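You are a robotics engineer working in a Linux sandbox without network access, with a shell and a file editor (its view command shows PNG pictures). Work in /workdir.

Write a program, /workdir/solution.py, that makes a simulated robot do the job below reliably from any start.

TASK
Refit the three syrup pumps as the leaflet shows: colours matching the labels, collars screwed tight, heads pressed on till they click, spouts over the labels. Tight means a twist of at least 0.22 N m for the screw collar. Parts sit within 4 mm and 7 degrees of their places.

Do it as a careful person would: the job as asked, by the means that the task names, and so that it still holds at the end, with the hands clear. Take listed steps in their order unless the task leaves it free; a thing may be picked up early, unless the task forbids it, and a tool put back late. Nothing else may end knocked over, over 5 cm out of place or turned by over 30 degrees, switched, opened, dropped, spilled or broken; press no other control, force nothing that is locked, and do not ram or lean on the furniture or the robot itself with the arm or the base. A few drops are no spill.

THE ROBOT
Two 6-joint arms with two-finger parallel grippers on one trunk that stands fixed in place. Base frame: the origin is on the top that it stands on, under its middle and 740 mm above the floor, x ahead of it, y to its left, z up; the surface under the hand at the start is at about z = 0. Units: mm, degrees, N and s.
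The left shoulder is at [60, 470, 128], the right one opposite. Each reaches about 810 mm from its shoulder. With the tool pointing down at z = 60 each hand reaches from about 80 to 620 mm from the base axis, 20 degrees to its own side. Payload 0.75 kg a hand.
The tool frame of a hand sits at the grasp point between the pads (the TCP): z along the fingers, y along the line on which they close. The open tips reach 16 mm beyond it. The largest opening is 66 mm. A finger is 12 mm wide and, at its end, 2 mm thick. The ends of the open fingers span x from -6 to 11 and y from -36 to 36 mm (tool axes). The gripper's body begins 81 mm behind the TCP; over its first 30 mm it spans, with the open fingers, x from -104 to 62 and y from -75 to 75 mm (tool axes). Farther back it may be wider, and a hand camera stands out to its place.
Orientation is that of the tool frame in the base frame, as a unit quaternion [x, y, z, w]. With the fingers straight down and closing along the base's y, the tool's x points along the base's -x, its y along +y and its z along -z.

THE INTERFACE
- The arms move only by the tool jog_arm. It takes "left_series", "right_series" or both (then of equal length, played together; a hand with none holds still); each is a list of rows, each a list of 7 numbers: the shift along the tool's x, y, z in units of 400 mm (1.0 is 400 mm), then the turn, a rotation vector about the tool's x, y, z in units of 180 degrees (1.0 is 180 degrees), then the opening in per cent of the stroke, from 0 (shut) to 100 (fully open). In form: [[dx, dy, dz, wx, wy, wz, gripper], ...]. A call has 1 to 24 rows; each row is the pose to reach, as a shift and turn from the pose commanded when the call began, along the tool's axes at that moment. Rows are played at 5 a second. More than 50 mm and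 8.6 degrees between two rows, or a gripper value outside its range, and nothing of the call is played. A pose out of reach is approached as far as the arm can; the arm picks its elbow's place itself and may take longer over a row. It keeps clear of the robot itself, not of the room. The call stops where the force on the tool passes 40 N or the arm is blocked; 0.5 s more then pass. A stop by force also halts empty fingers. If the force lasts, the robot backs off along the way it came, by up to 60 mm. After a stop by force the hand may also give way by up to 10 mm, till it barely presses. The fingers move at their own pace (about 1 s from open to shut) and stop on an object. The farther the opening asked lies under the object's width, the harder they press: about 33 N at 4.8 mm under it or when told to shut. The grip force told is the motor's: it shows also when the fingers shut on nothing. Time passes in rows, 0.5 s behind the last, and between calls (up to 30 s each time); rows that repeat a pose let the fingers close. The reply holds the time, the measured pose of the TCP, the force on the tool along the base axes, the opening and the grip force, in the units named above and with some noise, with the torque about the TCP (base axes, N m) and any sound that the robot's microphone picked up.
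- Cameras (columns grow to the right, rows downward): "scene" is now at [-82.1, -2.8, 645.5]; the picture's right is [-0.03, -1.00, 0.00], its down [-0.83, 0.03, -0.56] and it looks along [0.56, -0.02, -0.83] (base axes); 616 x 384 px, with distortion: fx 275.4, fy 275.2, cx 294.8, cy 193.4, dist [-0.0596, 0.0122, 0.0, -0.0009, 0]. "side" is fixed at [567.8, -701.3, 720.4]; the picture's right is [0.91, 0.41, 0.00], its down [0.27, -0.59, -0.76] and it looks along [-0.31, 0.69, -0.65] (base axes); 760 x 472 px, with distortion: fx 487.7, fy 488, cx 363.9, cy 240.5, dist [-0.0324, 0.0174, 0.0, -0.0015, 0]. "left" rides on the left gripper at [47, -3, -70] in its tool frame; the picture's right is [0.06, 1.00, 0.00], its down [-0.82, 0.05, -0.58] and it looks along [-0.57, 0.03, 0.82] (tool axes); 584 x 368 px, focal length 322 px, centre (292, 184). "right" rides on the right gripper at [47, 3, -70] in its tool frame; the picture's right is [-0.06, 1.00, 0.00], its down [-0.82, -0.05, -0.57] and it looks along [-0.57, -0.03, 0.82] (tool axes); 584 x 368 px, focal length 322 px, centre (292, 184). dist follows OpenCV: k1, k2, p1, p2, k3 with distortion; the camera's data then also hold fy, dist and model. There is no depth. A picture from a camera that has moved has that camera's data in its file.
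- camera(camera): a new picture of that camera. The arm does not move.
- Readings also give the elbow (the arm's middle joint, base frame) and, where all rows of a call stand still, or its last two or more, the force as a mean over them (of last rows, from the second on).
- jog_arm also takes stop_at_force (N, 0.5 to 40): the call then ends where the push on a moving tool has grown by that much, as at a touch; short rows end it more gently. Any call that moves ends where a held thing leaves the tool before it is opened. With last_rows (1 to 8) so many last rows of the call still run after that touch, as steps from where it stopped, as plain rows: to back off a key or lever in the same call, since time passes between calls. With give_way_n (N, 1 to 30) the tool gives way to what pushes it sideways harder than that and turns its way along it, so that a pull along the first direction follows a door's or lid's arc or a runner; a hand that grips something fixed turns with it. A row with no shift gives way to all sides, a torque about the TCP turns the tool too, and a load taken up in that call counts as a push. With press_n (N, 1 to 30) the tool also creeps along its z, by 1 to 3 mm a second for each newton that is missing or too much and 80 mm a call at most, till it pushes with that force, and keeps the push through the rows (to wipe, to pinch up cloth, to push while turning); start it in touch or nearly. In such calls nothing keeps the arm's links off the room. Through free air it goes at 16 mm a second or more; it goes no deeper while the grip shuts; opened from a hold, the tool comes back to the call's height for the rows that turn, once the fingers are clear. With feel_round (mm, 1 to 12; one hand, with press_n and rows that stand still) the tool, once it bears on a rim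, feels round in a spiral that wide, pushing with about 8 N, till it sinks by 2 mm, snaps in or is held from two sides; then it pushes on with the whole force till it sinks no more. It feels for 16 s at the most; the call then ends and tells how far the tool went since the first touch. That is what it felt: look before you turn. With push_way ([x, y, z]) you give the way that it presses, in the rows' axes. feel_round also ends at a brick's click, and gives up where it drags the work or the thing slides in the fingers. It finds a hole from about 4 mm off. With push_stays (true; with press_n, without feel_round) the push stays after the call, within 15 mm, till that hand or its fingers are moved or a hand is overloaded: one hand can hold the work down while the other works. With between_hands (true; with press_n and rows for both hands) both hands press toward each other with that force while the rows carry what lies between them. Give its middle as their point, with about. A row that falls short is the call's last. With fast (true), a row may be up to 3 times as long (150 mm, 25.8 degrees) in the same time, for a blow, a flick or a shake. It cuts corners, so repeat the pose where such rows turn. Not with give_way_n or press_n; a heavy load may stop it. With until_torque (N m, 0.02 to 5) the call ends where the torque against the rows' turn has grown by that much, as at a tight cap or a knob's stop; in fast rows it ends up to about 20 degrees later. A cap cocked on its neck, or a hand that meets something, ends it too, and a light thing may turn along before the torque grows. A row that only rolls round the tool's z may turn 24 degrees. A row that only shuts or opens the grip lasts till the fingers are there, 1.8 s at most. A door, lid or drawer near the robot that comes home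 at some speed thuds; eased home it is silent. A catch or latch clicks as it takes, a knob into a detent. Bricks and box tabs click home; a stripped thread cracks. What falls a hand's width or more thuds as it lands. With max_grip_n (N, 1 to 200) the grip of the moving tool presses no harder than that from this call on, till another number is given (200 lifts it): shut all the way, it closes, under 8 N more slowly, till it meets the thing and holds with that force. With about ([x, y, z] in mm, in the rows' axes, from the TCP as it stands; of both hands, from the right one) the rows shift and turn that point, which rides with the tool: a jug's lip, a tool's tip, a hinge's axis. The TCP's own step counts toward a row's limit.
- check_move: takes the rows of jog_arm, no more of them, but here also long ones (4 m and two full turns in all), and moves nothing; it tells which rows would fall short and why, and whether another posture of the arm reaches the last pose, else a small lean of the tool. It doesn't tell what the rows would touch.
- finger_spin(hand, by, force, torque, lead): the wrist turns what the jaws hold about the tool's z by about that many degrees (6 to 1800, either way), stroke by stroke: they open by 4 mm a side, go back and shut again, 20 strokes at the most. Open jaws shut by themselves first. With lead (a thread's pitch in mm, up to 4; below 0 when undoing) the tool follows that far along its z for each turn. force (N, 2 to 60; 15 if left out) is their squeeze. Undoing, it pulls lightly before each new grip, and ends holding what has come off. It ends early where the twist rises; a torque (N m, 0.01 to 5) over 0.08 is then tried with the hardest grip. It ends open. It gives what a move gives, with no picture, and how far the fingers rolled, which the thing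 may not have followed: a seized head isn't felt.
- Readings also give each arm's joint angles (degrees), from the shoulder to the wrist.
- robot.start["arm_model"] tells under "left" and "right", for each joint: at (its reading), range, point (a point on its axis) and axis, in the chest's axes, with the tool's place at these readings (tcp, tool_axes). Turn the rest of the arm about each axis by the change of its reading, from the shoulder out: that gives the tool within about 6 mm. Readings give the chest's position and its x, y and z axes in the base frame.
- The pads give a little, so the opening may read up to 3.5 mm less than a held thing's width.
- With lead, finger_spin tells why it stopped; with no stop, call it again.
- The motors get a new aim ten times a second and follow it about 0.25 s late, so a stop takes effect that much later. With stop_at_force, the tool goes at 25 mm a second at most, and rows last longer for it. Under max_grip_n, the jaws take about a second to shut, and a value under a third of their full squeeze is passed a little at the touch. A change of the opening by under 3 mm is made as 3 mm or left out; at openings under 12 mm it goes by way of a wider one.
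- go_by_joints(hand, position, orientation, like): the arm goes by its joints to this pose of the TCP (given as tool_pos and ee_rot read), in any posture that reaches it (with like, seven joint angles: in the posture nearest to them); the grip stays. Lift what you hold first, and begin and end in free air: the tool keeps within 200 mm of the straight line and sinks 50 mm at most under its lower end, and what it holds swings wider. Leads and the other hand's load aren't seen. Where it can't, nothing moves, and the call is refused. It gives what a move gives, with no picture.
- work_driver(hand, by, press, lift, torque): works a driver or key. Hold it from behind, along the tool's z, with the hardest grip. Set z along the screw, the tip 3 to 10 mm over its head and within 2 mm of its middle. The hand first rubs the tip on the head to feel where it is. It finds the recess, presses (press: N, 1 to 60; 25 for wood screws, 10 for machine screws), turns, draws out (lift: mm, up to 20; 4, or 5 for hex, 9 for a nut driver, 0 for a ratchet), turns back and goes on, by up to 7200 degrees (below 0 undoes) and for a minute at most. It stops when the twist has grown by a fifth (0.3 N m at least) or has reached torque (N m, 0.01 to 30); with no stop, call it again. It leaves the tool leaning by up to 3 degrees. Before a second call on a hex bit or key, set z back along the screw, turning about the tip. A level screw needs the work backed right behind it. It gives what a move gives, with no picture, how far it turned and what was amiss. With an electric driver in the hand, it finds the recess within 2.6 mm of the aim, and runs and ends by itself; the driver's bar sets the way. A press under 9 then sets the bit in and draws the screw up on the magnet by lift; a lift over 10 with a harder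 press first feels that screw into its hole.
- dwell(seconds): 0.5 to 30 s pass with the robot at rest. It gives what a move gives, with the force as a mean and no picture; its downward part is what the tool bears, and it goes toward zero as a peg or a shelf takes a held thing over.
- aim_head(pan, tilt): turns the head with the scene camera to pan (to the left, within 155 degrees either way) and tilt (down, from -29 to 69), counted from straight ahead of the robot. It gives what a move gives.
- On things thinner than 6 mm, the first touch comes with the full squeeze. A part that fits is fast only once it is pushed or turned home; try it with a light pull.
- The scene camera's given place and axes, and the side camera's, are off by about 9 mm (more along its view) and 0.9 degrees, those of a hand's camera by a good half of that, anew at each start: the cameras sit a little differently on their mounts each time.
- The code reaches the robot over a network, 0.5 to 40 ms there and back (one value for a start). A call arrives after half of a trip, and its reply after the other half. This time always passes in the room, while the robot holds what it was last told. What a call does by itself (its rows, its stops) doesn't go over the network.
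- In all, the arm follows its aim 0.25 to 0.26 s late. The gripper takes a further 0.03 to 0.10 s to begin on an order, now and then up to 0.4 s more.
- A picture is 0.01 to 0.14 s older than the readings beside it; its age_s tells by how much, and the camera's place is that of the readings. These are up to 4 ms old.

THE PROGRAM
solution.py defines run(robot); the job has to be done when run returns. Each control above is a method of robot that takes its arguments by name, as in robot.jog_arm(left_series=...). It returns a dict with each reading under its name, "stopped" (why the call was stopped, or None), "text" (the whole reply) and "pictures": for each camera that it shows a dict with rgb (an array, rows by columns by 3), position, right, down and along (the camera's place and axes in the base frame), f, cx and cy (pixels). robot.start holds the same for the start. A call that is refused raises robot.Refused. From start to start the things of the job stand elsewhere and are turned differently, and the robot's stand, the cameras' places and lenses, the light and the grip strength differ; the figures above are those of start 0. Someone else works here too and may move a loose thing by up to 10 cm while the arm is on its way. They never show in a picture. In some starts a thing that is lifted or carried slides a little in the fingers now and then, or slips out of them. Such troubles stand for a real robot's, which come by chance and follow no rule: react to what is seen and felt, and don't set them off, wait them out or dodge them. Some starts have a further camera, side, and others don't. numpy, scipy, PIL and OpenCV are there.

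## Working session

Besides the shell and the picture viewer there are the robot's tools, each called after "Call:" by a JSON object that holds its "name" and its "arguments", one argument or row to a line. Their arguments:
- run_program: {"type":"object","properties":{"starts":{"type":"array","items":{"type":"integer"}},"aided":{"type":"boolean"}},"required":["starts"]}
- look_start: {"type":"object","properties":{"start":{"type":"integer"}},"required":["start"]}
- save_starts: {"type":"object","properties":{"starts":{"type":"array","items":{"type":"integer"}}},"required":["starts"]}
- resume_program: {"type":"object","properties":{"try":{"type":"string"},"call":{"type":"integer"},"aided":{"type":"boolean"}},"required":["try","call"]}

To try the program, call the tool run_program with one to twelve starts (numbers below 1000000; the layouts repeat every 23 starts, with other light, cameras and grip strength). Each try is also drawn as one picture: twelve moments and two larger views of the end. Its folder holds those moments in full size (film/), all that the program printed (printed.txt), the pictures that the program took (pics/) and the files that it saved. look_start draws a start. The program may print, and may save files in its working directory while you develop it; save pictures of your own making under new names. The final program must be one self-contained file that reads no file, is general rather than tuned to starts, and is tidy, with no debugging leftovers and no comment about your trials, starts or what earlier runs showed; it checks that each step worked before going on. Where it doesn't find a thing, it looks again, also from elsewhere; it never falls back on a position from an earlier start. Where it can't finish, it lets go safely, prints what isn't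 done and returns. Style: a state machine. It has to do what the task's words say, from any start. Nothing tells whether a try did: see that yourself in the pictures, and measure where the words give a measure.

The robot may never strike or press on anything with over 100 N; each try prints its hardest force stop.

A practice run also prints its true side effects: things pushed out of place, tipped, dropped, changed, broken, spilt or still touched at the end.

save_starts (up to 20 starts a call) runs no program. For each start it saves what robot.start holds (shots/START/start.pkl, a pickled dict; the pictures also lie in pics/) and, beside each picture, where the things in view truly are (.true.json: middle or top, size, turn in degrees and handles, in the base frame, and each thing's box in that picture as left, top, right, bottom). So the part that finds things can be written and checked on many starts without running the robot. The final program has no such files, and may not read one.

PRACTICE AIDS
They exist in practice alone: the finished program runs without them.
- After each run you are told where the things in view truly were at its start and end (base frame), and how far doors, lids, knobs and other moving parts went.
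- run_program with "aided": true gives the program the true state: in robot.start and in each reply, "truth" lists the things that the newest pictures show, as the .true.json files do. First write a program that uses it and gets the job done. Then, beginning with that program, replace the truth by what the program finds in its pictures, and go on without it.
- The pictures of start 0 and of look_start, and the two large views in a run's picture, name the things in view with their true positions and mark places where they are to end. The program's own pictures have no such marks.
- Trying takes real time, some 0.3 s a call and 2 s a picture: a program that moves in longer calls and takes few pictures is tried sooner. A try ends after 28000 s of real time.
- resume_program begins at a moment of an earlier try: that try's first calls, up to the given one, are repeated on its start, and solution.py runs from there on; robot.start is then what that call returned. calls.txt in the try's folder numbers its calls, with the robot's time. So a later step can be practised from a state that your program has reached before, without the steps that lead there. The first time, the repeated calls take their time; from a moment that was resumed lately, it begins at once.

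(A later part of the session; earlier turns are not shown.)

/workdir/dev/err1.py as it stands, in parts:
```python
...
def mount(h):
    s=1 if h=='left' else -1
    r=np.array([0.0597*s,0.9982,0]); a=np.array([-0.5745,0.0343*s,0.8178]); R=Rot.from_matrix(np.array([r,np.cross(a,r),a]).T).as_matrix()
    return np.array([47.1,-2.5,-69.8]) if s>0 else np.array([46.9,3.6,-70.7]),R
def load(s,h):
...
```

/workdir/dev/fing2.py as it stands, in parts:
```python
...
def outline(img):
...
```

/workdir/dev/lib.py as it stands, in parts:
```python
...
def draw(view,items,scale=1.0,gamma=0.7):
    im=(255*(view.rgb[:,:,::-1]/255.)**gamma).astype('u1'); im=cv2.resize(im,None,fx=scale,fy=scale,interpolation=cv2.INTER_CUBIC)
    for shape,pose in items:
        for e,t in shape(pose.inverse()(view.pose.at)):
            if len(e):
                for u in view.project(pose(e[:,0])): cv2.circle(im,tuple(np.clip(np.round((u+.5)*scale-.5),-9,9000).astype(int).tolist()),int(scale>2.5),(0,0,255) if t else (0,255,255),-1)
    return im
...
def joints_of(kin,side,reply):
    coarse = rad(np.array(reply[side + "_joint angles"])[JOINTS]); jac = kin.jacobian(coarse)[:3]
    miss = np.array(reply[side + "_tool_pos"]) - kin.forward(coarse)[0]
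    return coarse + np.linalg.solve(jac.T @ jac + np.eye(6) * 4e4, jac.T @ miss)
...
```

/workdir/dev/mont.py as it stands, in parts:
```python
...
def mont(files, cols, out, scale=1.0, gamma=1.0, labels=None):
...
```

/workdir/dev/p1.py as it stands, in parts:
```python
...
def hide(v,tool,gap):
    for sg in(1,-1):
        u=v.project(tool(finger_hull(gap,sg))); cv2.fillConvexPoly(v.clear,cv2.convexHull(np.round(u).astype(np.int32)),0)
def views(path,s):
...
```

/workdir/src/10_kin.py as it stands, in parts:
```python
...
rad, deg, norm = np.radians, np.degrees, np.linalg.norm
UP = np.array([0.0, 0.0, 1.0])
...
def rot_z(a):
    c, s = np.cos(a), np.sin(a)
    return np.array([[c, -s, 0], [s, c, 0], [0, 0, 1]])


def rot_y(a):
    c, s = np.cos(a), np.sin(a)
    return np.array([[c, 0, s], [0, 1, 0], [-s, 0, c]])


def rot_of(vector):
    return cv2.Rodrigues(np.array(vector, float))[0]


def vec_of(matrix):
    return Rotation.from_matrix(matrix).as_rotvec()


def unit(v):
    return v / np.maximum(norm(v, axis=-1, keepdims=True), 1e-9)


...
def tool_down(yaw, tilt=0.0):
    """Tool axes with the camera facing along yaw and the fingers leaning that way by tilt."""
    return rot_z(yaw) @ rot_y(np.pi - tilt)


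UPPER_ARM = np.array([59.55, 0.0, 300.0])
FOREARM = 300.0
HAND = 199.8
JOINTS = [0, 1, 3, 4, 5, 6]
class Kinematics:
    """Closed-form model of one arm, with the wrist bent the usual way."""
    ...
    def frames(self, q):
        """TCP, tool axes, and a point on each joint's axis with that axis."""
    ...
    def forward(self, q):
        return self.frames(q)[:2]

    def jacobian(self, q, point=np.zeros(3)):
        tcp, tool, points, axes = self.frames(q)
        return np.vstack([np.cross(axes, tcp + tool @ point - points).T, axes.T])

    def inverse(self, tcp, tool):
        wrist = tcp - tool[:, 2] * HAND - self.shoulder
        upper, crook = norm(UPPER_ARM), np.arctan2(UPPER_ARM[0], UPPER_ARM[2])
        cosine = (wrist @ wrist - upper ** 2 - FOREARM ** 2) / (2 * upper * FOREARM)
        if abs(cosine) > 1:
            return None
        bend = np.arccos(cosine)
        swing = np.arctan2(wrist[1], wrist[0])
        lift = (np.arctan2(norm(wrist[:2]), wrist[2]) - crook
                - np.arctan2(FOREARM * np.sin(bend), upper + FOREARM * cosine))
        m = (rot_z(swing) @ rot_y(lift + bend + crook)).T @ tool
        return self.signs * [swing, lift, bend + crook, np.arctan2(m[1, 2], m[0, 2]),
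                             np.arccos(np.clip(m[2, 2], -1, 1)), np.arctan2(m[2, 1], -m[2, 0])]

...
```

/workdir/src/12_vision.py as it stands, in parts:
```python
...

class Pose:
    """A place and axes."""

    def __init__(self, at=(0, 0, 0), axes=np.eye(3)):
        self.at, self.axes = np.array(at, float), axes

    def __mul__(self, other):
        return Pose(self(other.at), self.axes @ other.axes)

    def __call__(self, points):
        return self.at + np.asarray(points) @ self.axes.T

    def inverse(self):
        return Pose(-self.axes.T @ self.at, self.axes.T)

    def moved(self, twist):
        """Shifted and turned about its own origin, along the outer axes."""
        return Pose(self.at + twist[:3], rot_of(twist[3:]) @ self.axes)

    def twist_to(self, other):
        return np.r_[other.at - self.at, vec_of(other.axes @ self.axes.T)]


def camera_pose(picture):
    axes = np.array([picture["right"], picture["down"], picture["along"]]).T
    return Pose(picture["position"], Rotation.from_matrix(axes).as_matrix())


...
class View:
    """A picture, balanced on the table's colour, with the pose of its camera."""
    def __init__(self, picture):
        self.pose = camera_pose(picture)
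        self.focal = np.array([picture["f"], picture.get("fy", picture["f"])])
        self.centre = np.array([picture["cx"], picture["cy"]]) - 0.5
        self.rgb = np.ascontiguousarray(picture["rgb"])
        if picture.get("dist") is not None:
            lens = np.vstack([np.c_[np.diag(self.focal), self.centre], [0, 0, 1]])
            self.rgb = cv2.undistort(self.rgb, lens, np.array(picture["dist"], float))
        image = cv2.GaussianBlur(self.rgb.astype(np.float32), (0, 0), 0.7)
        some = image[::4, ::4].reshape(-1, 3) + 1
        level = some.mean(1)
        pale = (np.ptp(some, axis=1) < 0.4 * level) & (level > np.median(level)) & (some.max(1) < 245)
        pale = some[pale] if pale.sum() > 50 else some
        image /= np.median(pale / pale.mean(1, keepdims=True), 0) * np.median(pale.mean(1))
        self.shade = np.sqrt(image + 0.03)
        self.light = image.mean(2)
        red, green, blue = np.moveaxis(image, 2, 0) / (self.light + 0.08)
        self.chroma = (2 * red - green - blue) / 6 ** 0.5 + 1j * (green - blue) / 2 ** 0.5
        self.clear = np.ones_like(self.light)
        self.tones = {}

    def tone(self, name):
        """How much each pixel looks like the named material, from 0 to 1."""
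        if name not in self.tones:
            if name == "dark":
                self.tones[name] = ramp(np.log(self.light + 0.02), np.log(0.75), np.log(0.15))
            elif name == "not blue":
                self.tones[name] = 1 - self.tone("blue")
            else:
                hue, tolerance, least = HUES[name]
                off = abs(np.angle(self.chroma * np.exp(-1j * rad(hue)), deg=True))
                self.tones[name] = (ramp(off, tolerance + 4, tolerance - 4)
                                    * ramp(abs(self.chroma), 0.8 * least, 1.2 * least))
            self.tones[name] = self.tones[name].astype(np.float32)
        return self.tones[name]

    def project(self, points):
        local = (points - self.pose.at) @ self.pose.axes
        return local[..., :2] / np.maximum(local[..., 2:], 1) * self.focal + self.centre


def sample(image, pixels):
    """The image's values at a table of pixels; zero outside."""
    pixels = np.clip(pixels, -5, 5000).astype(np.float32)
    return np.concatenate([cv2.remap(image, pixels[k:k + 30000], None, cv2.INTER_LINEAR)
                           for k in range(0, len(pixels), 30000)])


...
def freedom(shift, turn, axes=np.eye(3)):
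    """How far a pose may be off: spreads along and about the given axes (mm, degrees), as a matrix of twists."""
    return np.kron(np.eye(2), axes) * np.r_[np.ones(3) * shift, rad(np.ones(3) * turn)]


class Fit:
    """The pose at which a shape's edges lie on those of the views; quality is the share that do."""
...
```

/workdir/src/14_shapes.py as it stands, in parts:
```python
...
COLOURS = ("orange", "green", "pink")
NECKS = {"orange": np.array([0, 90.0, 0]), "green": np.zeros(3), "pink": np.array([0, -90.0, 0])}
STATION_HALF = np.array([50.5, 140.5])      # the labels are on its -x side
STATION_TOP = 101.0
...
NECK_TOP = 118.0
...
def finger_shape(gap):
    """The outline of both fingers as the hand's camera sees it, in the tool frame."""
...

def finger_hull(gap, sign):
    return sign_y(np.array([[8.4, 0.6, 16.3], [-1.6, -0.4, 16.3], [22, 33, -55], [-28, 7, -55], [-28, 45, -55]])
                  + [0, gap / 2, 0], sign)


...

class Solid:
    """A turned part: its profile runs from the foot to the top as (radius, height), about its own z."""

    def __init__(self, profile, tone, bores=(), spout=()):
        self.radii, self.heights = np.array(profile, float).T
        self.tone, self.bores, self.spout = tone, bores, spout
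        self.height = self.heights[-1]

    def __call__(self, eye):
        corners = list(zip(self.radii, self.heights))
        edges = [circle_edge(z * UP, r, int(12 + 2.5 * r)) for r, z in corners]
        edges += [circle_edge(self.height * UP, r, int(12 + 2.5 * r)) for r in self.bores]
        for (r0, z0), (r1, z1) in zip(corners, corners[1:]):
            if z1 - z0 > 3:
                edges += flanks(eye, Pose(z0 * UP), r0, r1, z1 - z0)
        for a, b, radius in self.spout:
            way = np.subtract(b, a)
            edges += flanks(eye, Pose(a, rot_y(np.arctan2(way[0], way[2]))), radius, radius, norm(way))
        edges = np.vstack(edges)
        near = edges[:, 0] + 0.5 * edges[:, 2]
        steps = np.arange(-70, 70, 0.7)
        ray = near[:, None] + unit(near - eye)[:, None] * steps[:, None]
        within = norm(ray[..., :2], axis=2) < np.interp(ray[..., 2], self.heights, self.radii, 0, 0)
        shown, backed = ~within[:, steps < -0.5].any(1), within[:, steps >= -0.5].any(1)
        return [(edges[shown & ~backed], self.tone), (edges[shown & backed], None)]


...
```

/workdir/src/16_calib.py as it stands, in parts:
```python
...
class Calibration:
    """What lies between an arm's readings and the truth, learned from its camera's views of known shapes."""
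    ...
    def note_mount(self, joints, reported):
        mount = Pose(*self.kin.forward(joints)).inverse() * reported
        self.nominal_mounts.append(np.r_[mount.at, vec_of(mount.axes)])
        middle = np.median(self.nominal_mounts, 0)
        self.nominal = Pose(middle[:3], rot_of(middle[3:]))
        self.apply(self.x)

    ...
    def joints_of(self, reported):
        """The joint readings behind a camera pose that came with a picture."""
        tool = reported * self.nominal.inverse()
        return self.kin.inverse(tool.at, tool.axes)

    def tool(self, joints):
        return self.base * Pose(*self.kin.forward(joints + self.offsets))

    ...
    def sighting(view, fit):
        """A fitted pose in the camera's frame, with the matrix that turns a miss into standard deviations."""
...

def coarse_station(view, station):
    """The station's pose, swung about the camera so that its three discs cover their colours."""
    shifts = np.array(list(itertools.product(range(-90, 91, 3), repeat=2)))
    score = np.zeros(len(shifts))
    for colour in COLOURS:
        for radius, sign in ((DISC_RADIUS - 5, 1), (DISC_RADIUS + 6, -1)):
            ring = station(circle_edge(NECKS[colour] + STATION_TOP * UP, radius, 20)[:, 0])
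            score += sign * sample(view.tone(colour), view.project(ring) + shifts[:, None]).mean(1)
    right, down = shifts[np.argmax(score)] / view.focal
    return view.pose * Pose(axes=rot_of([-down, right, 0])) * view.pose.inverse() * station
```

View /workdir/dev/m1.png

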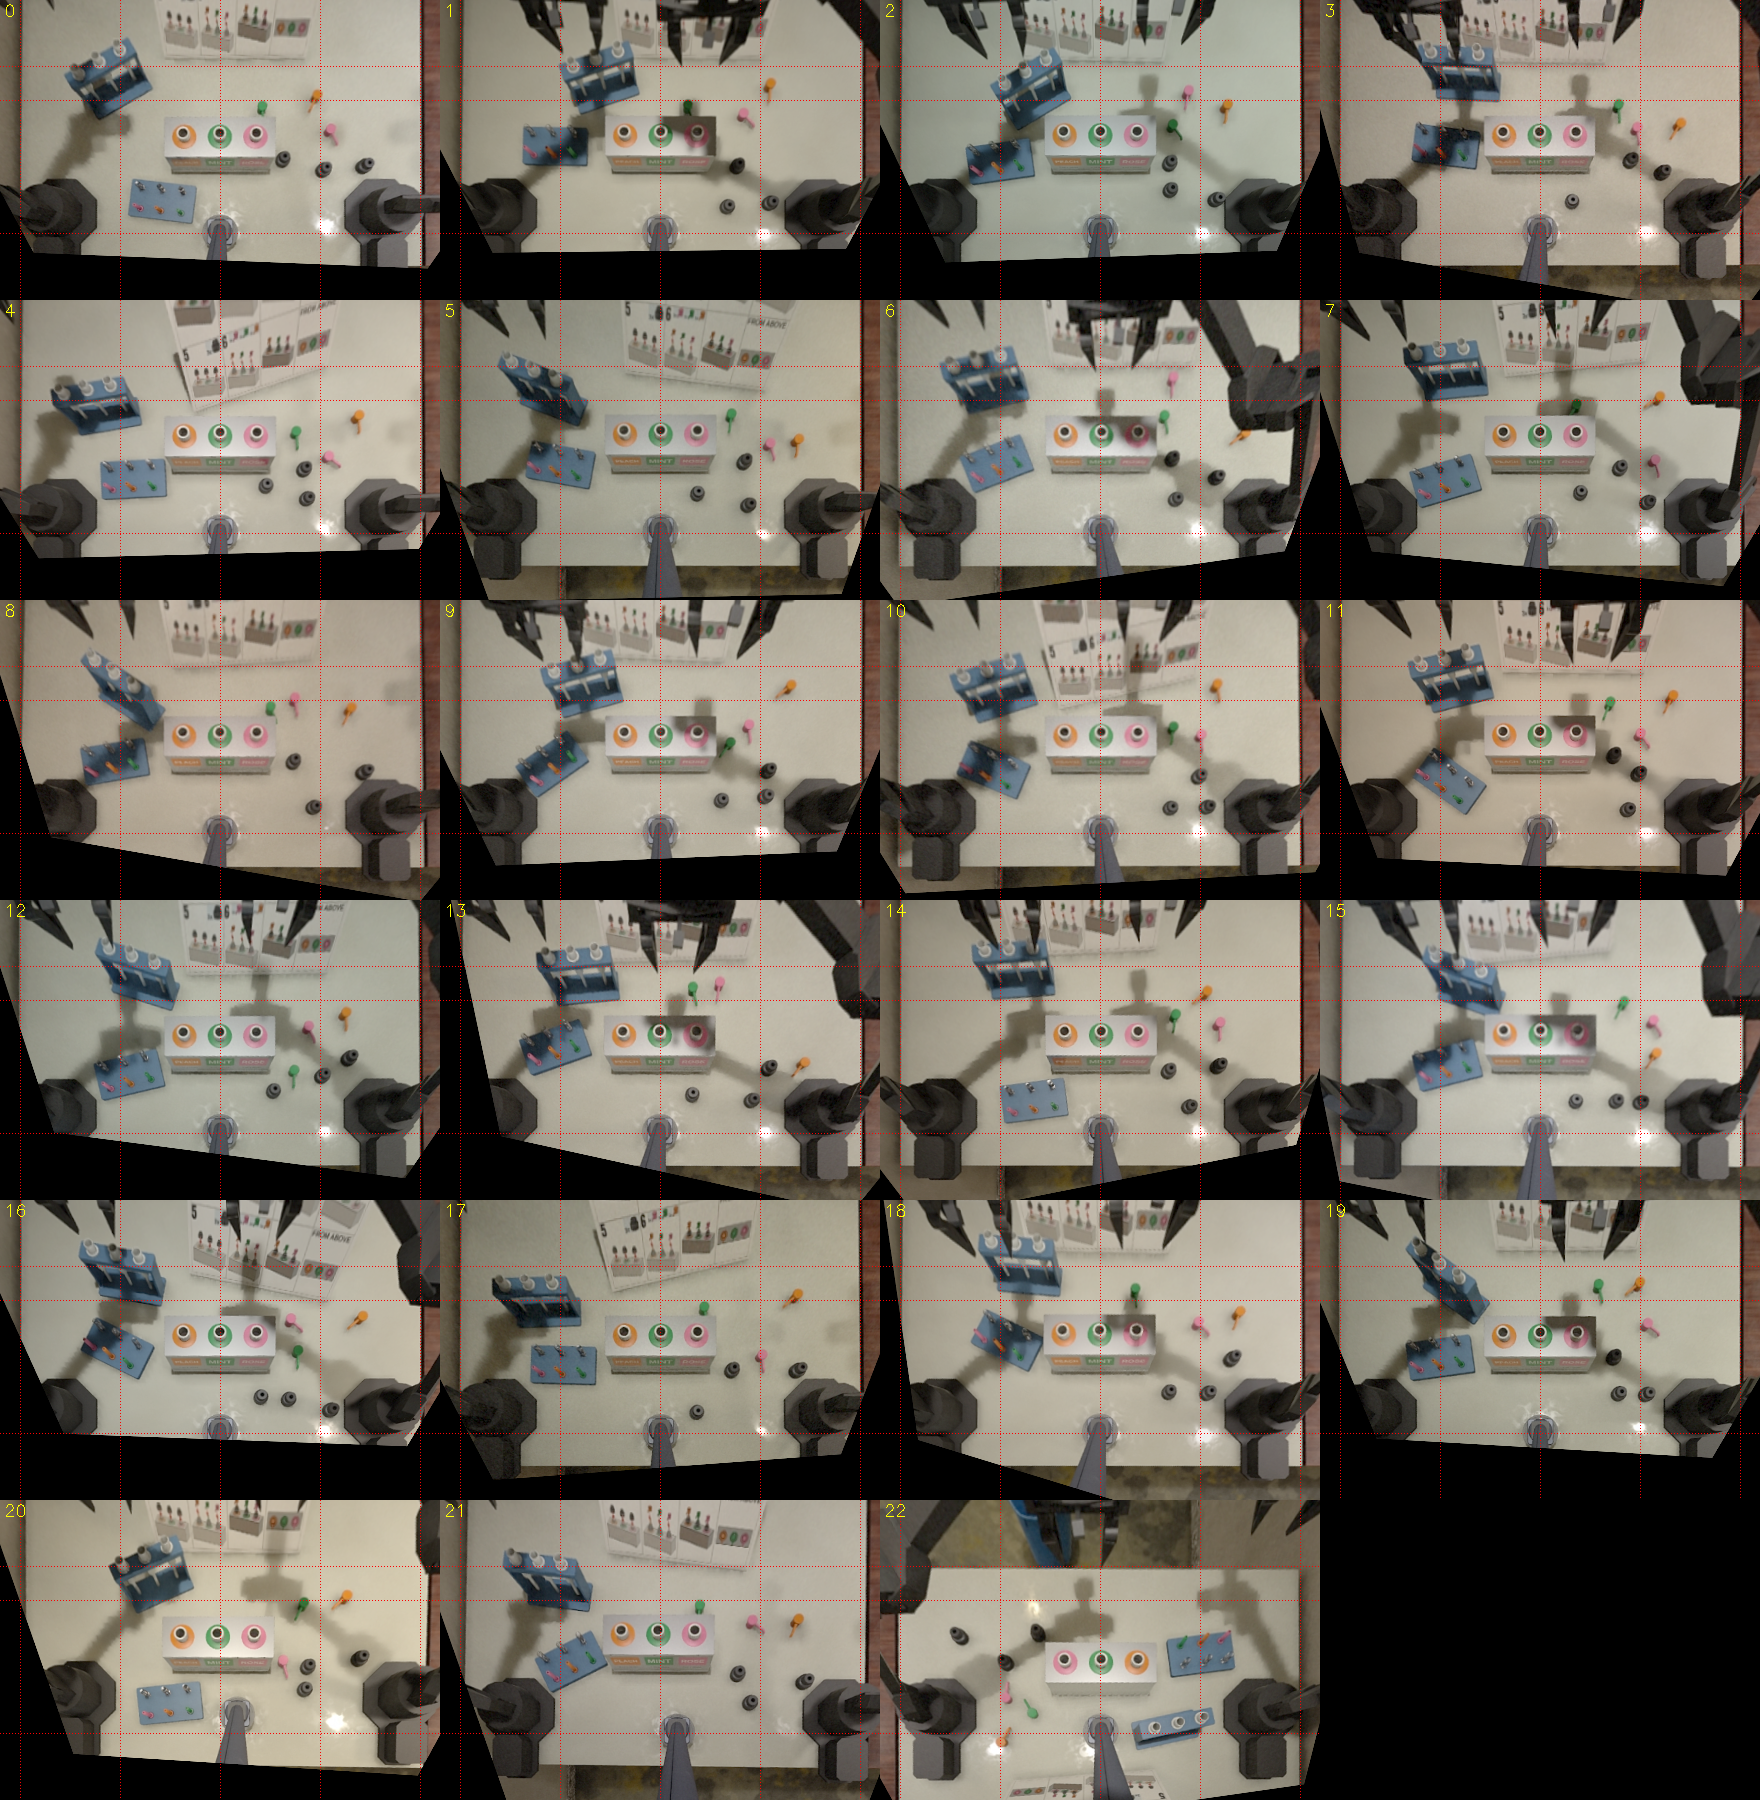

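```bash
cd /workdir/dev && python3 -c "
import pickle,json,glob
L=pickle.load(open('lay.pkl','rb'))
for i,l in enumerate(L): print(i,[(t['centre'],t['yaw']) for t in l if 'station' in t['name']],end=' ')
print()
for s in(20,21):
    st=pickle.load(open(f'../shots/{s}/start.pkl','rb')); print(st['pictures']['scene']['position'],st['chest position'],st['chest axes'],st['arm_model']['left']['point'][1]); print([(t['name'],t['centre']) for t in L[s]])
"
```

```text
0 [([235.0, 0.0, 59.0], -90.0)] 1 [] 2 [([235.0, 0.0, 59.0], -90.0)] 3 [([235.0, 0.0, 59.0], -90.0)] 4 [([235.0, 0.0, 59.0], -90.0)] 5 [] 6 [([235.0, 0.0, 59.0], -90.0)] 7 [([235.0, 0.0, 59.0], -90.0)] 8 [] 9 [] 10 [] 11 [([235.0, 0.0, 59.0], -90.0)] 12 [([235.0, 0.0, 59.0], -90.0)] 13 [([235.0, 0.0, 59.0], -90.0)] 14 [([235.0, 0.0, 59.0], -90.0)] 15 [([235.0, 0.0, 59.0], -90.0)] 16 [([235.0, 0.0, 59.0], -90.0)] 17 [] 18 [([235.0, 0.0, 59.0], -90.0)] 19 [] 20 [] 21 [] 22 [([165.0, 0.0, 59.0], 90.0)] 
[-92.5  -3.5 635.6] [0.1, 0.0, 128.0] [[1.0, 0.0, 0.0], [0.0, 1.0, 0.0], [0.0, 0.0, 1.0]] [60.0, 470.0, 0.0]
[('pump barrel', [359.0, 291.0, 66.0]), ('pump spring', [60.0, 263.0, 33.0]), ('orange plunger', [7.0, 197.0, 31.0]), ('pump barrel', [383.0, 236.0, 66.0]), ('pump spring', [67.0, 204.0, 33.0]), ('green plunger', [14.0, 137.0, 31.0]), ('pump barrel', [407.0, 181.0, 66.0]), ('pump spring', [74.0, 144.0, 33.0]), ('pink plunger', [1.0, 257.0, 31.0]), ('screw collar', [80.0, -196.0, 18.0]), ('orange pump head', [332.0, -293.0, 12.0]), ('screw collar', [145.0, -204.0, 18.0]), ('green pump head', [308.0, -178.0, 12.0]), ('screw collar', [170.0, -351.0, 18.0]), ('pink pump head', [143.0, -135.0, 12.0]), ('drying stand', [383.0, 236.0, 50.0])]
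[-97.8   1.2 631.5] [0.1, 0.1, 128.1] [[1.0, 0.0, 0.0], [0.0, 1.0, 0.0], [0.0, 0.0, 1.0]] [60.0, 470.0, 0.0]
[('pump barrel', [426.0, 417.0, 66.0]), ('pump spring', [211.0, 384.0, 33.0]), ('orange plunger', [185.0, 304.0, 31.0]), ('pump barrel', [419.0, 357.0, 66.0]), ('pump spring', [238.0, 331.0, 33.0]), ('green plunger', [212.0, 250.0, 31.0]), ('pump barrel', [412.0, 298.0, 66.0]), ('pump spring', [265.0, 277.0, 33.0]), ('pink plunger', [158.0, 357.0, 31.0]), ('screw collar', [175.0, -175.0, 18.0]), ('orange pump head', [312.0, -337.0, 12.0]), ('screw collar', [91.0, -212.0, 18.0]), ('green pump head', [351.0, -60.0, 12.0]), ('screw collar', [153.0, -367.0, 18.0]), ('pink pump head', [315.0, -227.0, 12.0]), ('drying stand', [419.0, 357.0, 50.0])]
```

```bash
cd /workdir
python3 - <<'E'
import re
s=open('src/12_vision.py').read()
a=s.index('class Pose:'); b=s.index('def camera_pose')
pose=s[a:b]; s=s[:a]+s[b:]
open('src/12_vision.py','w').write(s)
k=open('src/10_kin.py').read()
k=k.replace('UPPER_ARM = np.array',pose+'UPPER_ARM = np.array',1)
k=k.replace('''        return self.frames(q)[:2]
''','''        return Pose(*self.frames(q)[:2])
''').replace('''    def inverse(self, tcp, tool):
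        wrist = tcp - tool[:, 2] * HAND - self.shoulder''','''    def inverse(self, tool):
        wrist = tool.at - tool.axes[:, 2] * HAND - self.shoulder''').replace('.T @ tool\n','.T @ tool.axes\n')
open('src/10_kin.py','w').write(k)
c=open('src/16_calib.py').read()
c=c.replace('Pose(*self.kin.forward(joints))','self.kin.forward(joints)').replace('Pose(*self.kin.forward(joints + self.offsets))','self.kin.forward(joints + self.offsets)')
c=c.replace('''        tool = reported * self.nominal.inverse()
        return self.kin.inverse(tool.at, tool.axes)''','''        return self.kin.inverse(reported * self.nominal.inverse())''')
open('src/16_calib.py','w').write(c)
l=open('dev/lib.py').read().replace('kin.forward(coarse)[0]','kin.forward(coarse).at'); open('dev/lib.py','w').write(l)
E
cat > src/18_room.py <<'E'


# ---------------------------------------------------------------- what stands in the way

class Block:
    """An obstacle: a rectangle with rounded corners, from far below up to its top, in its own frame."""

    def __init__(self, pose, half, top, radius=0.0):
        self.into, self.half, self.top, self.radius = pose.inverse(), half, top, radius

    def distance(self, points):
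        local = self.into(points)
        side = abs(local[..., :2]) - self.half
        flat = norm(np.maximum(side, 0), axis=-1) + np.minimum(side.max(-1), 0) - self.radius
        above = local[..., 2] - self.top
        return np.hypot(np.maximum(flat, 0), np.maximum(above, 0)) + np.minimum(np.maximum(flat, above), 0)


def post(place, radius, top):
    return Block(Pose([place[0], place[1], 0]), 0, top, radius)


def balls(a, b, radius, count):
    """A row of balls as (x, y, z, radius); the arms' bodies are made of these."""
    return np.c_[np.linspace(a, b, count), np.linspace(*np.ones(2) * radius, count)]


FINGER_BALLS = np.vstack([balls((6, 1.5, 13), (15, 17, -45), (3, 10), 7),
                          balls((0.5, 1.5, 13), (-17, 17, -45), (3, 10), 7), balls((-10, 20, -65), (8, 20, -65), 16, 2)])
HAND_BALLS = np.vstack([balls((-16, -60, -95), (-16, 60, -95), 17, 7), balls((12, -60, -95), (12, 60, -95), 17, 7),
                        balls((-82, 0, -114), (-45, 0, -112), (28, 20), 3), balls((50, 0, -76), (40, 0, -95), 20, 2),
                        balls((0, 0, -135), (0, 0, -200), 38, 3)])
MAST_BALLS = balls((0, 0, 70), (-82, 0, 640), 24, 24)
SIDE_WALLS = 622.0
TABLE = Block(Pose(), 5000, 0)


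def ball_gap(a, b):
    return (norm(a[:, None, :3] - b[:, :3], axis=2) - a[:, 3:] - b[:, 3]).min()
E
cat > src/20_arm.py <<'E'


# ---------------------------------------------------------------- moving one arm

FRICTION = rad([0.23, 0.60, 0.45, 0.10, 0.12, 0.33])    # how far each joint trails its command
SAG = rad([0.0, 0.8, 0.6, 0.0, 0.0, 0.0])
STROKE = 66.0
TUCKED = rad([0, -22, 88, 0, 112, 0])


class Setback(Exception):
    """A step did not work out."""


class Arm:
    """One arm. Poses are true poses: the readings, corrected by what calibration has found."""

    def __init__(self, robot, side):
        self.robot, self.side = robot, side
        self.kin = Kinematics(robot.start, side)
        self.calibration = Calibration(self.kin)
        self.lead = np.zeros(6)
        self.opening = STROKE
        self.load = np.zeros((0, 4))
        self.read(robot.start)
        self.calibration.note_mount(self.joints, camera_pose(robot.start["pictures"][side]))

    def read(self, reply):
        self.reply = reply
        coarse = rad(np.array(reply[self.side + "_joint angles"])[JOINTS])
        jac = self.kin.jacobian(coarse)[:3]
        miss = np.array(reply[self.side + "_tool_pos"]) - self.kin.forward(coarse).at
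        self.joints = coarse + np.linalg.solve(jac.T @ jac + np.eye(6) * 4e4, jac.T @ miss)
        self.gap = reply[self.side + "_finger_gap"]
        self.force = np.array(reply[self.side + "_wrist_force"])

    def pose(self):
        return self.calibration.tool(self.joints)

    def solve(self, tool):
        q = self.kin.inverse(self.calibration.base.inverse() * tool)
        if q is None or self.kin.margin(q - self.calibration.offsets) < rad(1.5):
            return None
        return q - self.calibration.offsets

    def body(self, q, gap):
        """The balls of the hand with its load, of the forearm, and of the upper arm."""
        tcp, axes, (shoulder, _, elbow, wrist, _, _), joint_axes = self.kin.frames(q + self.calibration.offsets)
        finger = FINGER_BALLS + [0, gap / 2, 0, 0]
        hand = np.vstack([finger, finger * [1, -1, 1, 1], HAND_BALLS, self.load])
        hand[:, :3] = Pose(tcp, axes)(hand[:, :3])
        crook = shoulder + rot_of(-joint_axes[1] * np.arctan2(UPPER_ARM[0], UPPER_ARM[2])) @ unit(elbow - shoulder) * 300
        parts = hand, balls(elbow, wrist, 32, 7), balls(shoulder, crook, (45, 32), 7)
        return [np.c_[self.calibration.base(part[:, :3]), part[:, 3]] for part in parts]

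    def look(self):
        picture = self.robot.camera(camera=self.side)["pictures"][self.side]
        view = View(picture)
        view.reported = view.pose
        self.calibration.note_mount(self.joints, view.reported)
        view.tool = self.calibration.tool(self.calibration.joints_of(view.reported))
        view.pose = view.tool * self.calibration.mount
        for sign in (1, -1):
            corners = view.project(view.tool((FINGER_HULL + [0, self.gap / 2, 0]) * [1, sign, 1]))
            cv2.fillConvexPoly(view.clear, cv2.convexHull(np.round(corners).astype(np.int32)), 0)
        return view

    def play(self, path, loaded=False, **options):
        """One call through a list of joint vectors, each joint led by its friction."""
        into = self.kin.forward(self.joints + self.lead - SAG).inverse()
        rows, last, lead = [], self.joints, self.lead
        for q in path:
            lead = np.where(abs(q - last) > rad(0.01), FRICTION * np.sign(q - last), lead)
            step = into * self.kin.forward(q + lead - SAG)
            rows.append([*(step.at / 400), *(vec_of(step.axes) / np.pi), 100 * self.opening / STROKE])
            last = q
        before = self.joints
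        self.read(self.robot.jog_arm(**{self.side + "_series": np.array(rows).tolist()}, **options))
        if self.reply["stopped"]:
            self.lead = np.zeros(6)
        elif loaded:
            self.lead = last + lead - self.joints
        else:
            self.lead = np.where(abs(self.joints - before) > rad(3), lead,
                                 np.clip(last + lead - self.joints, -FRICTION, FRICTION))
        return self.reply["stopped"]

    def spaced(self, corners, step=38.0):
        """The joint-space path through the corners, cut into rows of a permitted length."""
        path = []
        for a, b in zip([self.joints] + corners[:-1], corners):
            jacs = [self.kin.jacobian(a + (b - a) * s) @ (b - a) for s in (0, 0.25, 0.5, 0.75, 1)]
            count = int(max(max(norm(j[:3]) / step, norm(j[3:]) / rad(7)) for j in jacs)) + 1
            path += [a + (b - a) * (k + 1) / count for k in range(count)]
        return path

    def follow(self, path, **options):
        for k in range(0, len(path), 23):
            part = path[k:k + 23]
            stopped = self.play(part + part[-1:], **options)
            if stopped:
                raise Setback(f"the {self.side} arm was stopped: {stopped}")

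    def line(self, a, b, step):
        """Joint vectors along the straight line from one tool pose to another."""
        twist = a.twist_to(b)
        count = int(max(norm(twist[:3]) / step, norm(twist[3:]) / rad(5))) + 1
        path = [self.solve(a.moved(twist * (k + 1) / count)) for k in range(count)]
        if any(q is None for q in path):
            raise Setback(f"the {self.side} arm can't reach")
        return path

    def glide(self, tool, step=10.0, **options):
        self.follow(self.line(self.pose(), tool, step), **options)

    def grip(self, opening, **options):
        """Move the fingers alone."""
        self.opening = opening
        row = [0, 0, 0, 0, 0, 0, 100 * opening / STROKE]
        before = self.joints
        self.read(self.robot.jog_arm(**{self.side + "_series": [row] * 3}, **options))
        self.lead = self.lead + before - self.joints
E
python3 - <<'E'
s=open('/workdir/src/14_shapes.py').read()
a=s.index('def finger_hull'); b=s.index('class Solid')
s=s[:a]+'FINGER_HULL = np.array([[8.4, 0.6, 16.3], [-1.6, -0.4, 16.3], [22, 33, -55], [-28, 7, -55], [-28, 45, -55]])\n\n\n'+s[b:]
open('/workdir/src/14_shapes.py','w').write(s)
p=open('/workdir/dev/p1.py').read().replace('finger_hull(gap,sg)','(FINGER_HULL+[0,gap/2,0])*[1,sg,1]'); open('/workdir/dev/p1.py','w').write(p)
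E
cat >> src/12_vision.py <<'E'


def scan(view, shape, guess, span, step, turns=(0.0,)):
    """The best score and pose of a shape's outline on a level grid about the guess; 1 is a perfect outline."""
    ticks = np.arange(-span, span + 0.1, step)
    shifts = np.array([[[x, y, 0]] for x in ticks for y in ticks])
    margin = max(0.8 * step, 1.5 * norm(guess.at - view.pose.at) / view.focal[0])
    best = (-1.0, guess)
    for turn in turns:
        pose = Pose(guess.at, rot_z(turn) @ guess.axes)
        score, seen, count = np.zeros(len(shifts)), np.zeros(len(shifts)), 0
        for edges, tone in shape(pose.inverse()(view.pose.at)):
            if tone and len(edges):
                edges = edges[::1 + len(edges) // 60]
                inner, outer = (view.project(pose(edges[:, 0] + way * edges[:, 2]) + shifts) for way in (-margin, margin))
                clear = sample(view.clear, inner) * sample(view.clear, outer)
                score += np.sum((sample(view.tone(tone), inner) - sample(view.tone(tone), outer)) * clear, 1)
                seen += clear.sum(1)
                count += len(edges)
        score /= np.maximum(seen, 0.7 * count + 1e-6)
        if score.max() > best[0]:
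            best = (score.max(), Pose(pose.at + shifts[np.argmax(score), 0], pose.axes))
    return best


def blobs(view, tone, height, least, most):
    """Where patches of a tone with an area in this range (mm2) lie, if they are at this height."""
    _, _, stats, centres = cv2.connectedComponentsWithStats((view.tone(tone) * view.clear > 0.5).astype(np.uint8))
    rays = np.c_[(centres[1:] - view.centre) / view.focal, np.ones(len(centres) - 1)] @ view.pose.axes.T
    depths = (height - view.pose.at[2]) / np.minimum(rays[:, 2], -1e-3)
    areas = stats[1:, 4] * (depths / view.focal[0]) ** 2
    keep = (areas > least) & (areas < most) & (depths < 1100)
    return (view.pose.at + rays * depths[:, None])[keep] * [1, 1, 0]
E
cat > src/30_cell.py <<'E'


# ---------------------------------------------------------------- both arms among the things

AIM = unit(np.array([-0.39, 0.0, 0.92]))    # the hand camera's line of sight just past the fingertips


def raised(pose, height):
    return Pose(pose.at + height * UP, pose.axes)


class Cell:
    """Both arms, the obstacles about them, and ways between these."""

    def __init__(self, robot):
        self.robot = robot
        self.arms = [Arm(robot, side) for side in ("left", "right")]
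        self.blocks = {"mast": post((0, 0), 52, 75)}
        for arm in self.arms:
            self.blocks[arm.side + " foot"] = post(arm.kin.shoulder, 104, 22)
        self.leaflet = None
        self.station = None
        self.random = np.random.default_rng(0)

    def other(self, arm):
        return self.arms[arm is self.arms[0]]

    def clearance(self, arm, q, gap, spared=()):
        """The least distance of the arm from anything but the spared obstacles."""
        hand, forearm, upper = arm.body(q, gap)
        moving = np.vstack([hand, forearm])
        other = self.other(arm)
        blocks = [block for name, block in self.blocks.items() if name not in spared]
        if "table" not in spared:
            blocks.append(TABLE)
        everything = np.vstack([moving, upper])
        return min(*[(block.distance(moving[:, :3]) - moving[:, 3]).min() for block in blocks],
                   (post(arm.kin.shoulder, 62, 140).distance(hand[:, :3]) - hand[:, 3]).min(),
                   ball_gap(hand, upper), ball_gap(moving, np.vstack([MAST_BALLS, *other.body(other.joints, STROKE)])),
                   2 * (SIDE_WALLS - abs(everything[:, 1]) - everything[:, 3]).min())

    def leaflet_clearance(self, arm, q):
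        hand = arm.body(q, STROKE)[0]
        return (self.leaflet.distance(hand[:, :3]) - hand[:, 3]).min() if self.leaflet else np.inf

    def unease(self, arm, q, gap, spared=(), least=0.0):
        """How awkward a posture is; infinite if it is out of reach or collides."""
        clearance = -1 if q is None else self.clearance(arm, q, gap, spared)
        if clearance < least:
            return np.inf
        return (max(0, 20 + least - clearance) ** 2 / 100 + max(0, 10 - self.leaflet_clearance(arm, q)) / 15
                + max(0, 8 - deg(arm.kin.margin(q))) / 3 + (q[3] / rad(25)) ** 2 + (q[5] / rad(130)) ** 2)

    def travel(self, arm, goal, margin=15.0):
        """Go to a posture through free air, by the first way that is clear."""
        gap = max(arm.gap, arm.opening)

        def slack(q):
            return min(self.clearance(arm, q, gap), self.leaflet_clearance(arm, q) + margin)

        def tucked(q, share=1.0):
            return q + (TUCKED - q) * [0, 1, 1, 1, 1, 0] * share

        needed = min(margin, slack(arm.joints) - 1, slack(goal) - 1)
        ways = [[tucked(arm.joints + (goal - arm.joints) * at, share) for at in places]
                for share, places in ((0, ()), (0.3, (0.5,)), (0.3, (0, 1)), (0.6, (0.5,)), (0.6, (0, 1)), (1, (0, 1)))]
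        for attempt in range(200):
            vias = ways[attempt] if attempt < len(ways) else [
                tucked(q, self.random.random()) + self.random.normal(0, 0.2, 6) for q in (arm.joints, goal)]
            if all(arm.kin.margin(q) > rad(2) for q in vias) and all(
                    slack(q) >= needed for q in arm.spaced(vias + [goal], 15)):
                return arm.follow(arm.spaced(vias + [goal]))
        raise Setback(f"the {arm.side} arm has no free way")

    def park(self, arm):
        if abs(arm.joints - TUCKED).max() > rad(5):
            self.travel(arm, TUCKED)

    def viewpoint(self, arm, target, distance, axes):
        """The posture from which the camera sees the target from this distance, or None."""
        eye = target - axes @ AIM * distance
        sight = np.linspace(eye, target, 30)[:-int(30 * 35 / distance) - 1]
        if any(block.distance(sight).min() < 0 for block in self.blocks.values()):
            return None
        return arm.solve(Pose(eye - axes @ arm.calibration.mount.at, axes))

    def scene_view(self):
        """A picture from the head, its pose set right by the station."""
        view = View(self.robot.camera(camera="scene")["pictures"]["scene"])
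        if self.station:
            fit = Fit([view], station_shape, coarse_station(view, self.station, 18), freedom(10, 1), (5, 3, 2, 2))
            if fit.quality > 0.3:
                view.pose = self.station * fit.pose.inverse() * view.pose
        return view

    def find_station(self):
        view = self.scene_view()
        finds = [scan(view, station_shape, Pose(place), 12, 4, rad(np.arange(0, 360, 4)))
                 for place in blobs(view, "green", STATION_TOP, 600, 4000)]
        score, pose = max(finds, key=lambda find: find[0], default=(0, None))
        if score < 0.4:
            return False
        self.station = Fit([view], station_shape, pose, freedom((10, 10, 0), (0, 0, 5)), (4, 3, 2)).pose
        self.blocks["station"] = Block(self.station, STATION_HALF + 3, STATION_TOP)
        for colour in COLOURS:
            self.blocks[colour] = post(self.neck(colour), 22, NECK_TOP)
        self.leaflet = Block(self.station * Pose([215, -50, 130], rot_y(rad(-60))), np.array([160, 280]), 0)
        return True

    def neck(self, colour):
        return self.station(NECKS[colour])

    def calibration_postures(self, arm, count):
        """Postures that see the station, as unlike each other as may be; the first ones see it from afar."""
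        heading = np.arctan2(*(self.station.at - arm.kin.shoulder)[1::-1])
        choices = []
        for _ in range(600):
            y, yaw, tilt, lean, roll, distance = self.random.uniform([-70, -60, -5, -1, -45, 170], [70, 60, 35, 1, 45, 290])
            axes = tool_down(heading + rad(yaw), rad(tilt)) @ rot_of([rad(10) * lean, 0, 0]) @ rot_z(rad(roll))
            q = self.viewpoint(arm, self.station([0, y, NECK_TOP]), distance, axes)
            if q is not None and arm.kin.margin(q) > rad(4) and min(
                    self.clearance(arm, q, STROKE), self.leaflet_clearance(arm, q) + 45) > 45:
                choices.append((q, distance - abs(y)))
        if len(choices) < count:
            raise Setback(f"the {arm.side} arm can't look at the station")
        postures = np.array([q for q, _ in choices])
        chosen = [int(np.argmax([overview for _, overview in choices]))]
        while len(chosen) < count:
            apart = norm((postures[:, None] - postures[chosen]) / postures.std(0), axis=2).min(1)
            chosen.append(int(np.argmax(apart)))
        order = chosen[:1]
        while len(order) < count:
            order.append(min(set(chosen) - set(order), key=lambda k: abs(postures[k] - postures[order[-1]]).max()))
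        return postures[order]

    def calibrate(self, arm):
        calibration, pictures = arm.calibration, []
        for q in self.calibration_postures(arm, 14):
            self.travel(arm, q, 40)
            view = arm.look()
            view.clear[:] = 1
            pictures.append(view.rgb)
            fit = Fit([view], station_shape, coarse_station(view, self.station, 90), freedom(30, 8), (12, 8, 5, 3, 2, 2))
            if fit.count > 120 and fit.quality > 0.4:
                calibration.sightings.append((view.reported, *calibration.sighting(view, fit)))
                calibration.solve(self.station)
        if len(calibration.sightings) < 8:
            raise Setback(f"the {arm.side} camera doesn't see the station well enough")
        view.develop(np.quantile(pictures, 0.7, axis=0))
        view.pose = calibration.mount
        fit = Fit([view], finger_shape(arm.gap), Pose(), freedom(3, 1))
        if fit.quality > 0.6:
            calibration.fingers = calibration.sighting(view, fit)
        return calibration.solve(self.station)
E
python3 - <<'E'
s=open('/workdir/src/12_vision.py').read()
s=s.replace('''        self.rgb = np.ascontiguousarray(picture["rgb"])
''','''        rgb = np.ascontiguousarray(picture["rgb"])
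''').replace('''            self.rgb = cv2.undistort(self.rgb, lens, np.array(picture["dist"], float))
        image = cv2.GaussianBlur(self.rgb.astype''','''            rgb = cv2.undistort(rgb, lens, np.array(picture["dist"], float))
        self.develop(rgb)

    def develop(self, rgb):
        self.rgb = rgb
        image = cv2.GaussianBlur(rgb.astype''')
open('/workdir/src/12_vision.py','w').write(s)
s=open('/workdir/src/16_calib.py').read()
s=s.replace('def coarse_station(view, station):','def coarse_station(view, station, reach):').replace('range(-90, 91, 3)','range(-reach, reach + 1, 1 + reach // 40)')
open('/workdir/src/16_calib.py','w').write(s)
E
cat > dev/fake.py <<'E'
from lib import *
class Fake:
    def __init__(s,k): s.start=pickle.load(open(f'/workdir/shots/{k}/start.pkl','rb'))
    def camera(s,camera): return s.start
E
cat > dev/s1.py <<'E'
from fake import *
for s in list(range(0,40,3))+[20,22]:
    t=time.time(); c=Cell(Fake(s)); ok=c.find_station(); print(s,ok,c.station.at,deg(vec_of(c.station.axes)),round(time.time()-t,2),[round(c.clearance(a,a.joints,66)) for a in c.arms])
    if s in(0,20,22):
        for a in c.arms: a.joints=TUCKED
        print(a.pose().at,c.clearance(a,TUCKED,66))
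        for a in c.arms: P=c.calibration_postures(a,14); print(deg(P.min(0)),deg(P.max(0)),time.time()-t)
E
cd dev; python3 s1.py
```

```text
Traceback (most recent call last):
  File "/workdir/dev/s1.py", line 3, in <module>
    t=time.time(); c=Cell(Fake(s)); ok=c.find_station(); print(s,ok,c.station.at,deg(vec_of(c.station.axes)),round(time.time()-t,2),[round(c.clearance(a,a.joints,66)) for a in c.arms])
                                                                    ^^^^^^^^^^^^
AttributeError: 'NoneType' object has no attribute 'at'
```

```bash
cd /workdir/dev; cat > s2.py <<'E'
from fake import *
c=Cell(Fake(0)); v=c.scene_view()
B=blobs(v,'green',101,100,40000); print(B)
for p in B: s,ps=scan(v,station_shape,Pose(p),12,4,rad(np.arange(0,360,4))); print(s,ps.at,deg(vec_of(ps.axes)))
im=np.hstack([draw(v,[])[150:300,200:420],(np.dstack([v.tone(c) for c in ('pink','green','orange')])*255).astype('u1')[150:300,200:420]])
mont([im],1,'m1.png',scale=3)
E
python3 s2.py
```

```text
[[ 299.52 -100.7     0.  ]
 [ 222.54   27.28    0.  ]
 [ 224.73  -14.29    0.  ]
 [  30.69  106.51    0.  ]]
0.2920515877859933 [ 311.52 -112.7     0.  ] [  -0.   -0. -108.]
0.11767300651186989 [210.54  15.28   0.  ] [  0.   0. -12.]
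0.13217036383492606 [216.73  -2.29   0.  ] [0. 0. 8.]
0.04724854060581752 [ 42.69 118.51   0.  ] [  0.   0. 164.]
```

View /workdir/dev/m1.png

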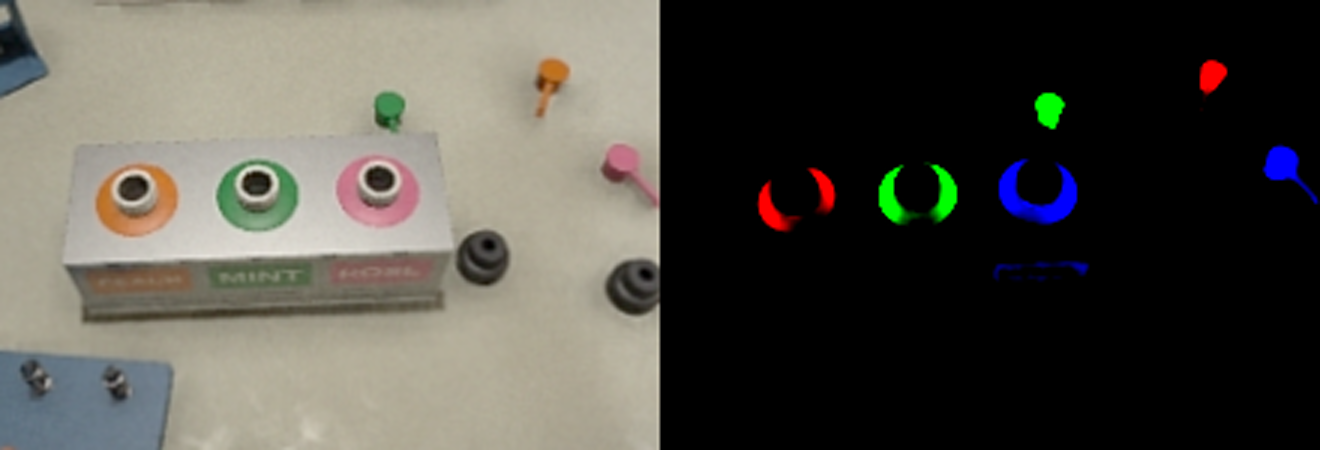

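```bash
cd /workdir; sed -i 's/0.8 \* least, 1.2 \* least/0.6 * least, 1.15 * least/' src/12_vision.py; sed -i 's/Pose(place), 12, 4, rad(np.arange(0, 360, 4))/Pose(place), 30, 5, rad(np.arange(0, 360, 5))/; s/STATION_TOP, 600, 4000/STATION_TOP, 300, 4000/; s/if score < 0.4:/self.score = score\n        if score < 0.3:/' src/30_cell.py; cd dev; sed -i 's/print(s,ok,/print(s,ok,round(c.score,2),/' s1.py; python3 s1.py
```

```text
0 True 0.69 [223.64   6.54   0.  ] [0.   0.   0.38] 0.65 [214, 150]
[ 283.87 -470.    350.81] 150.0
[  41.15  -21.88   16.52  -31.09   43.86 -116.22] [ 95.81  46.2  122.9   31.98 115.23 115.74] 1.3792517185211182
[  36.84  -19.08   18.42  -33.33   42.36 -113.4 ] [101.77  45.39 121.06  33.21 118.   113.6 ] 2.0603528022766113
3 True 0.58 [217.37   3.93   0.  ] [ 0.  0. -0.] 0.61 [138, 144]
6 True 0.65 [228.05 -23.29   0.  ] [0.   0.   1.36] 0.42 [122, 122]
9 True 0.68 [219.07   7.73   0.  ] [0.  0.  0.8] 0.6 [135, 135]
12 True 0.75 [244.25 -10.04   0.  ] [ 0.    0.   -0.32] 0.42 [159, 138]
15 True 0.63 [223.31  -2.21   0.  ] [0.   0.   0.01] 0.45 [87, 87]
18 True 0.6 [236.08  -2.88   0.  ] [0.   0.   0.93] 0.67 [120, 120]
21 True 0.74 [237.44  51.74   0.  ] [0.   0.   0.06] 0.43 [214, 152]
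24 True 0.62 [232.54  -4.86   0.  ] [ 0.    0.   -0.93] 0.41 [157, 161]
27 True 0.74 [244.86   1.12   0.  ] [0.   0.   0.48] 0.63 [154, 117]
30 True 0.75 [222.97  -3.96   0.  ] [ 0.   0.  -0.3] 0.41 [108, 108]
33 True 0.7 [229.47   8.66   0.  ] [ 0.    0.   -0.61] 0.41 [104, 104]
36 True 0.64 [235.63   2.47   0.  ] [ 0.    0.   -0.13] 0.4 [148, 142]
39 True 0.75 [226.85  -6.78   0.  ] [ 0.    0.   -0.01] 0.42 [186, 160]
20 True 0.73 [186.32  48.59   0.  ] [0.   0.   0.13] 0.61 [145, 145]
[ 283.87 -470.    350.81] 150.0
[  36.81  -30.8    29.86  -33.01   44.39 -111.25] [103.92  32.   126.04  34.75 120.79 101.42] 1.3132390975952148
[  45.8   -13.74   17.46  -33.23   42.24 -108.6 ] [105.49  47.36 116.04  33.64 110.51  92.55] 1.9178285598754883
22 True 0.77 [155.7  -4.4   0. ] [  -0.     -0.   -179.65] 0.41 [151, 198]
[ 283.87 -470.    350.81] 150.0
[  40.68  -17.79   20.06  -35.3    49.18 -103.26] [113.85  43.53 120.53  32.92 120.94  96.99] 1.1175100803375244
[  42.86  -17.75   26.38  -32.98   48.73 -121.15] [115.31  43.66 115.19  34.89 115.11 107.83] 1.8742754459381104
```

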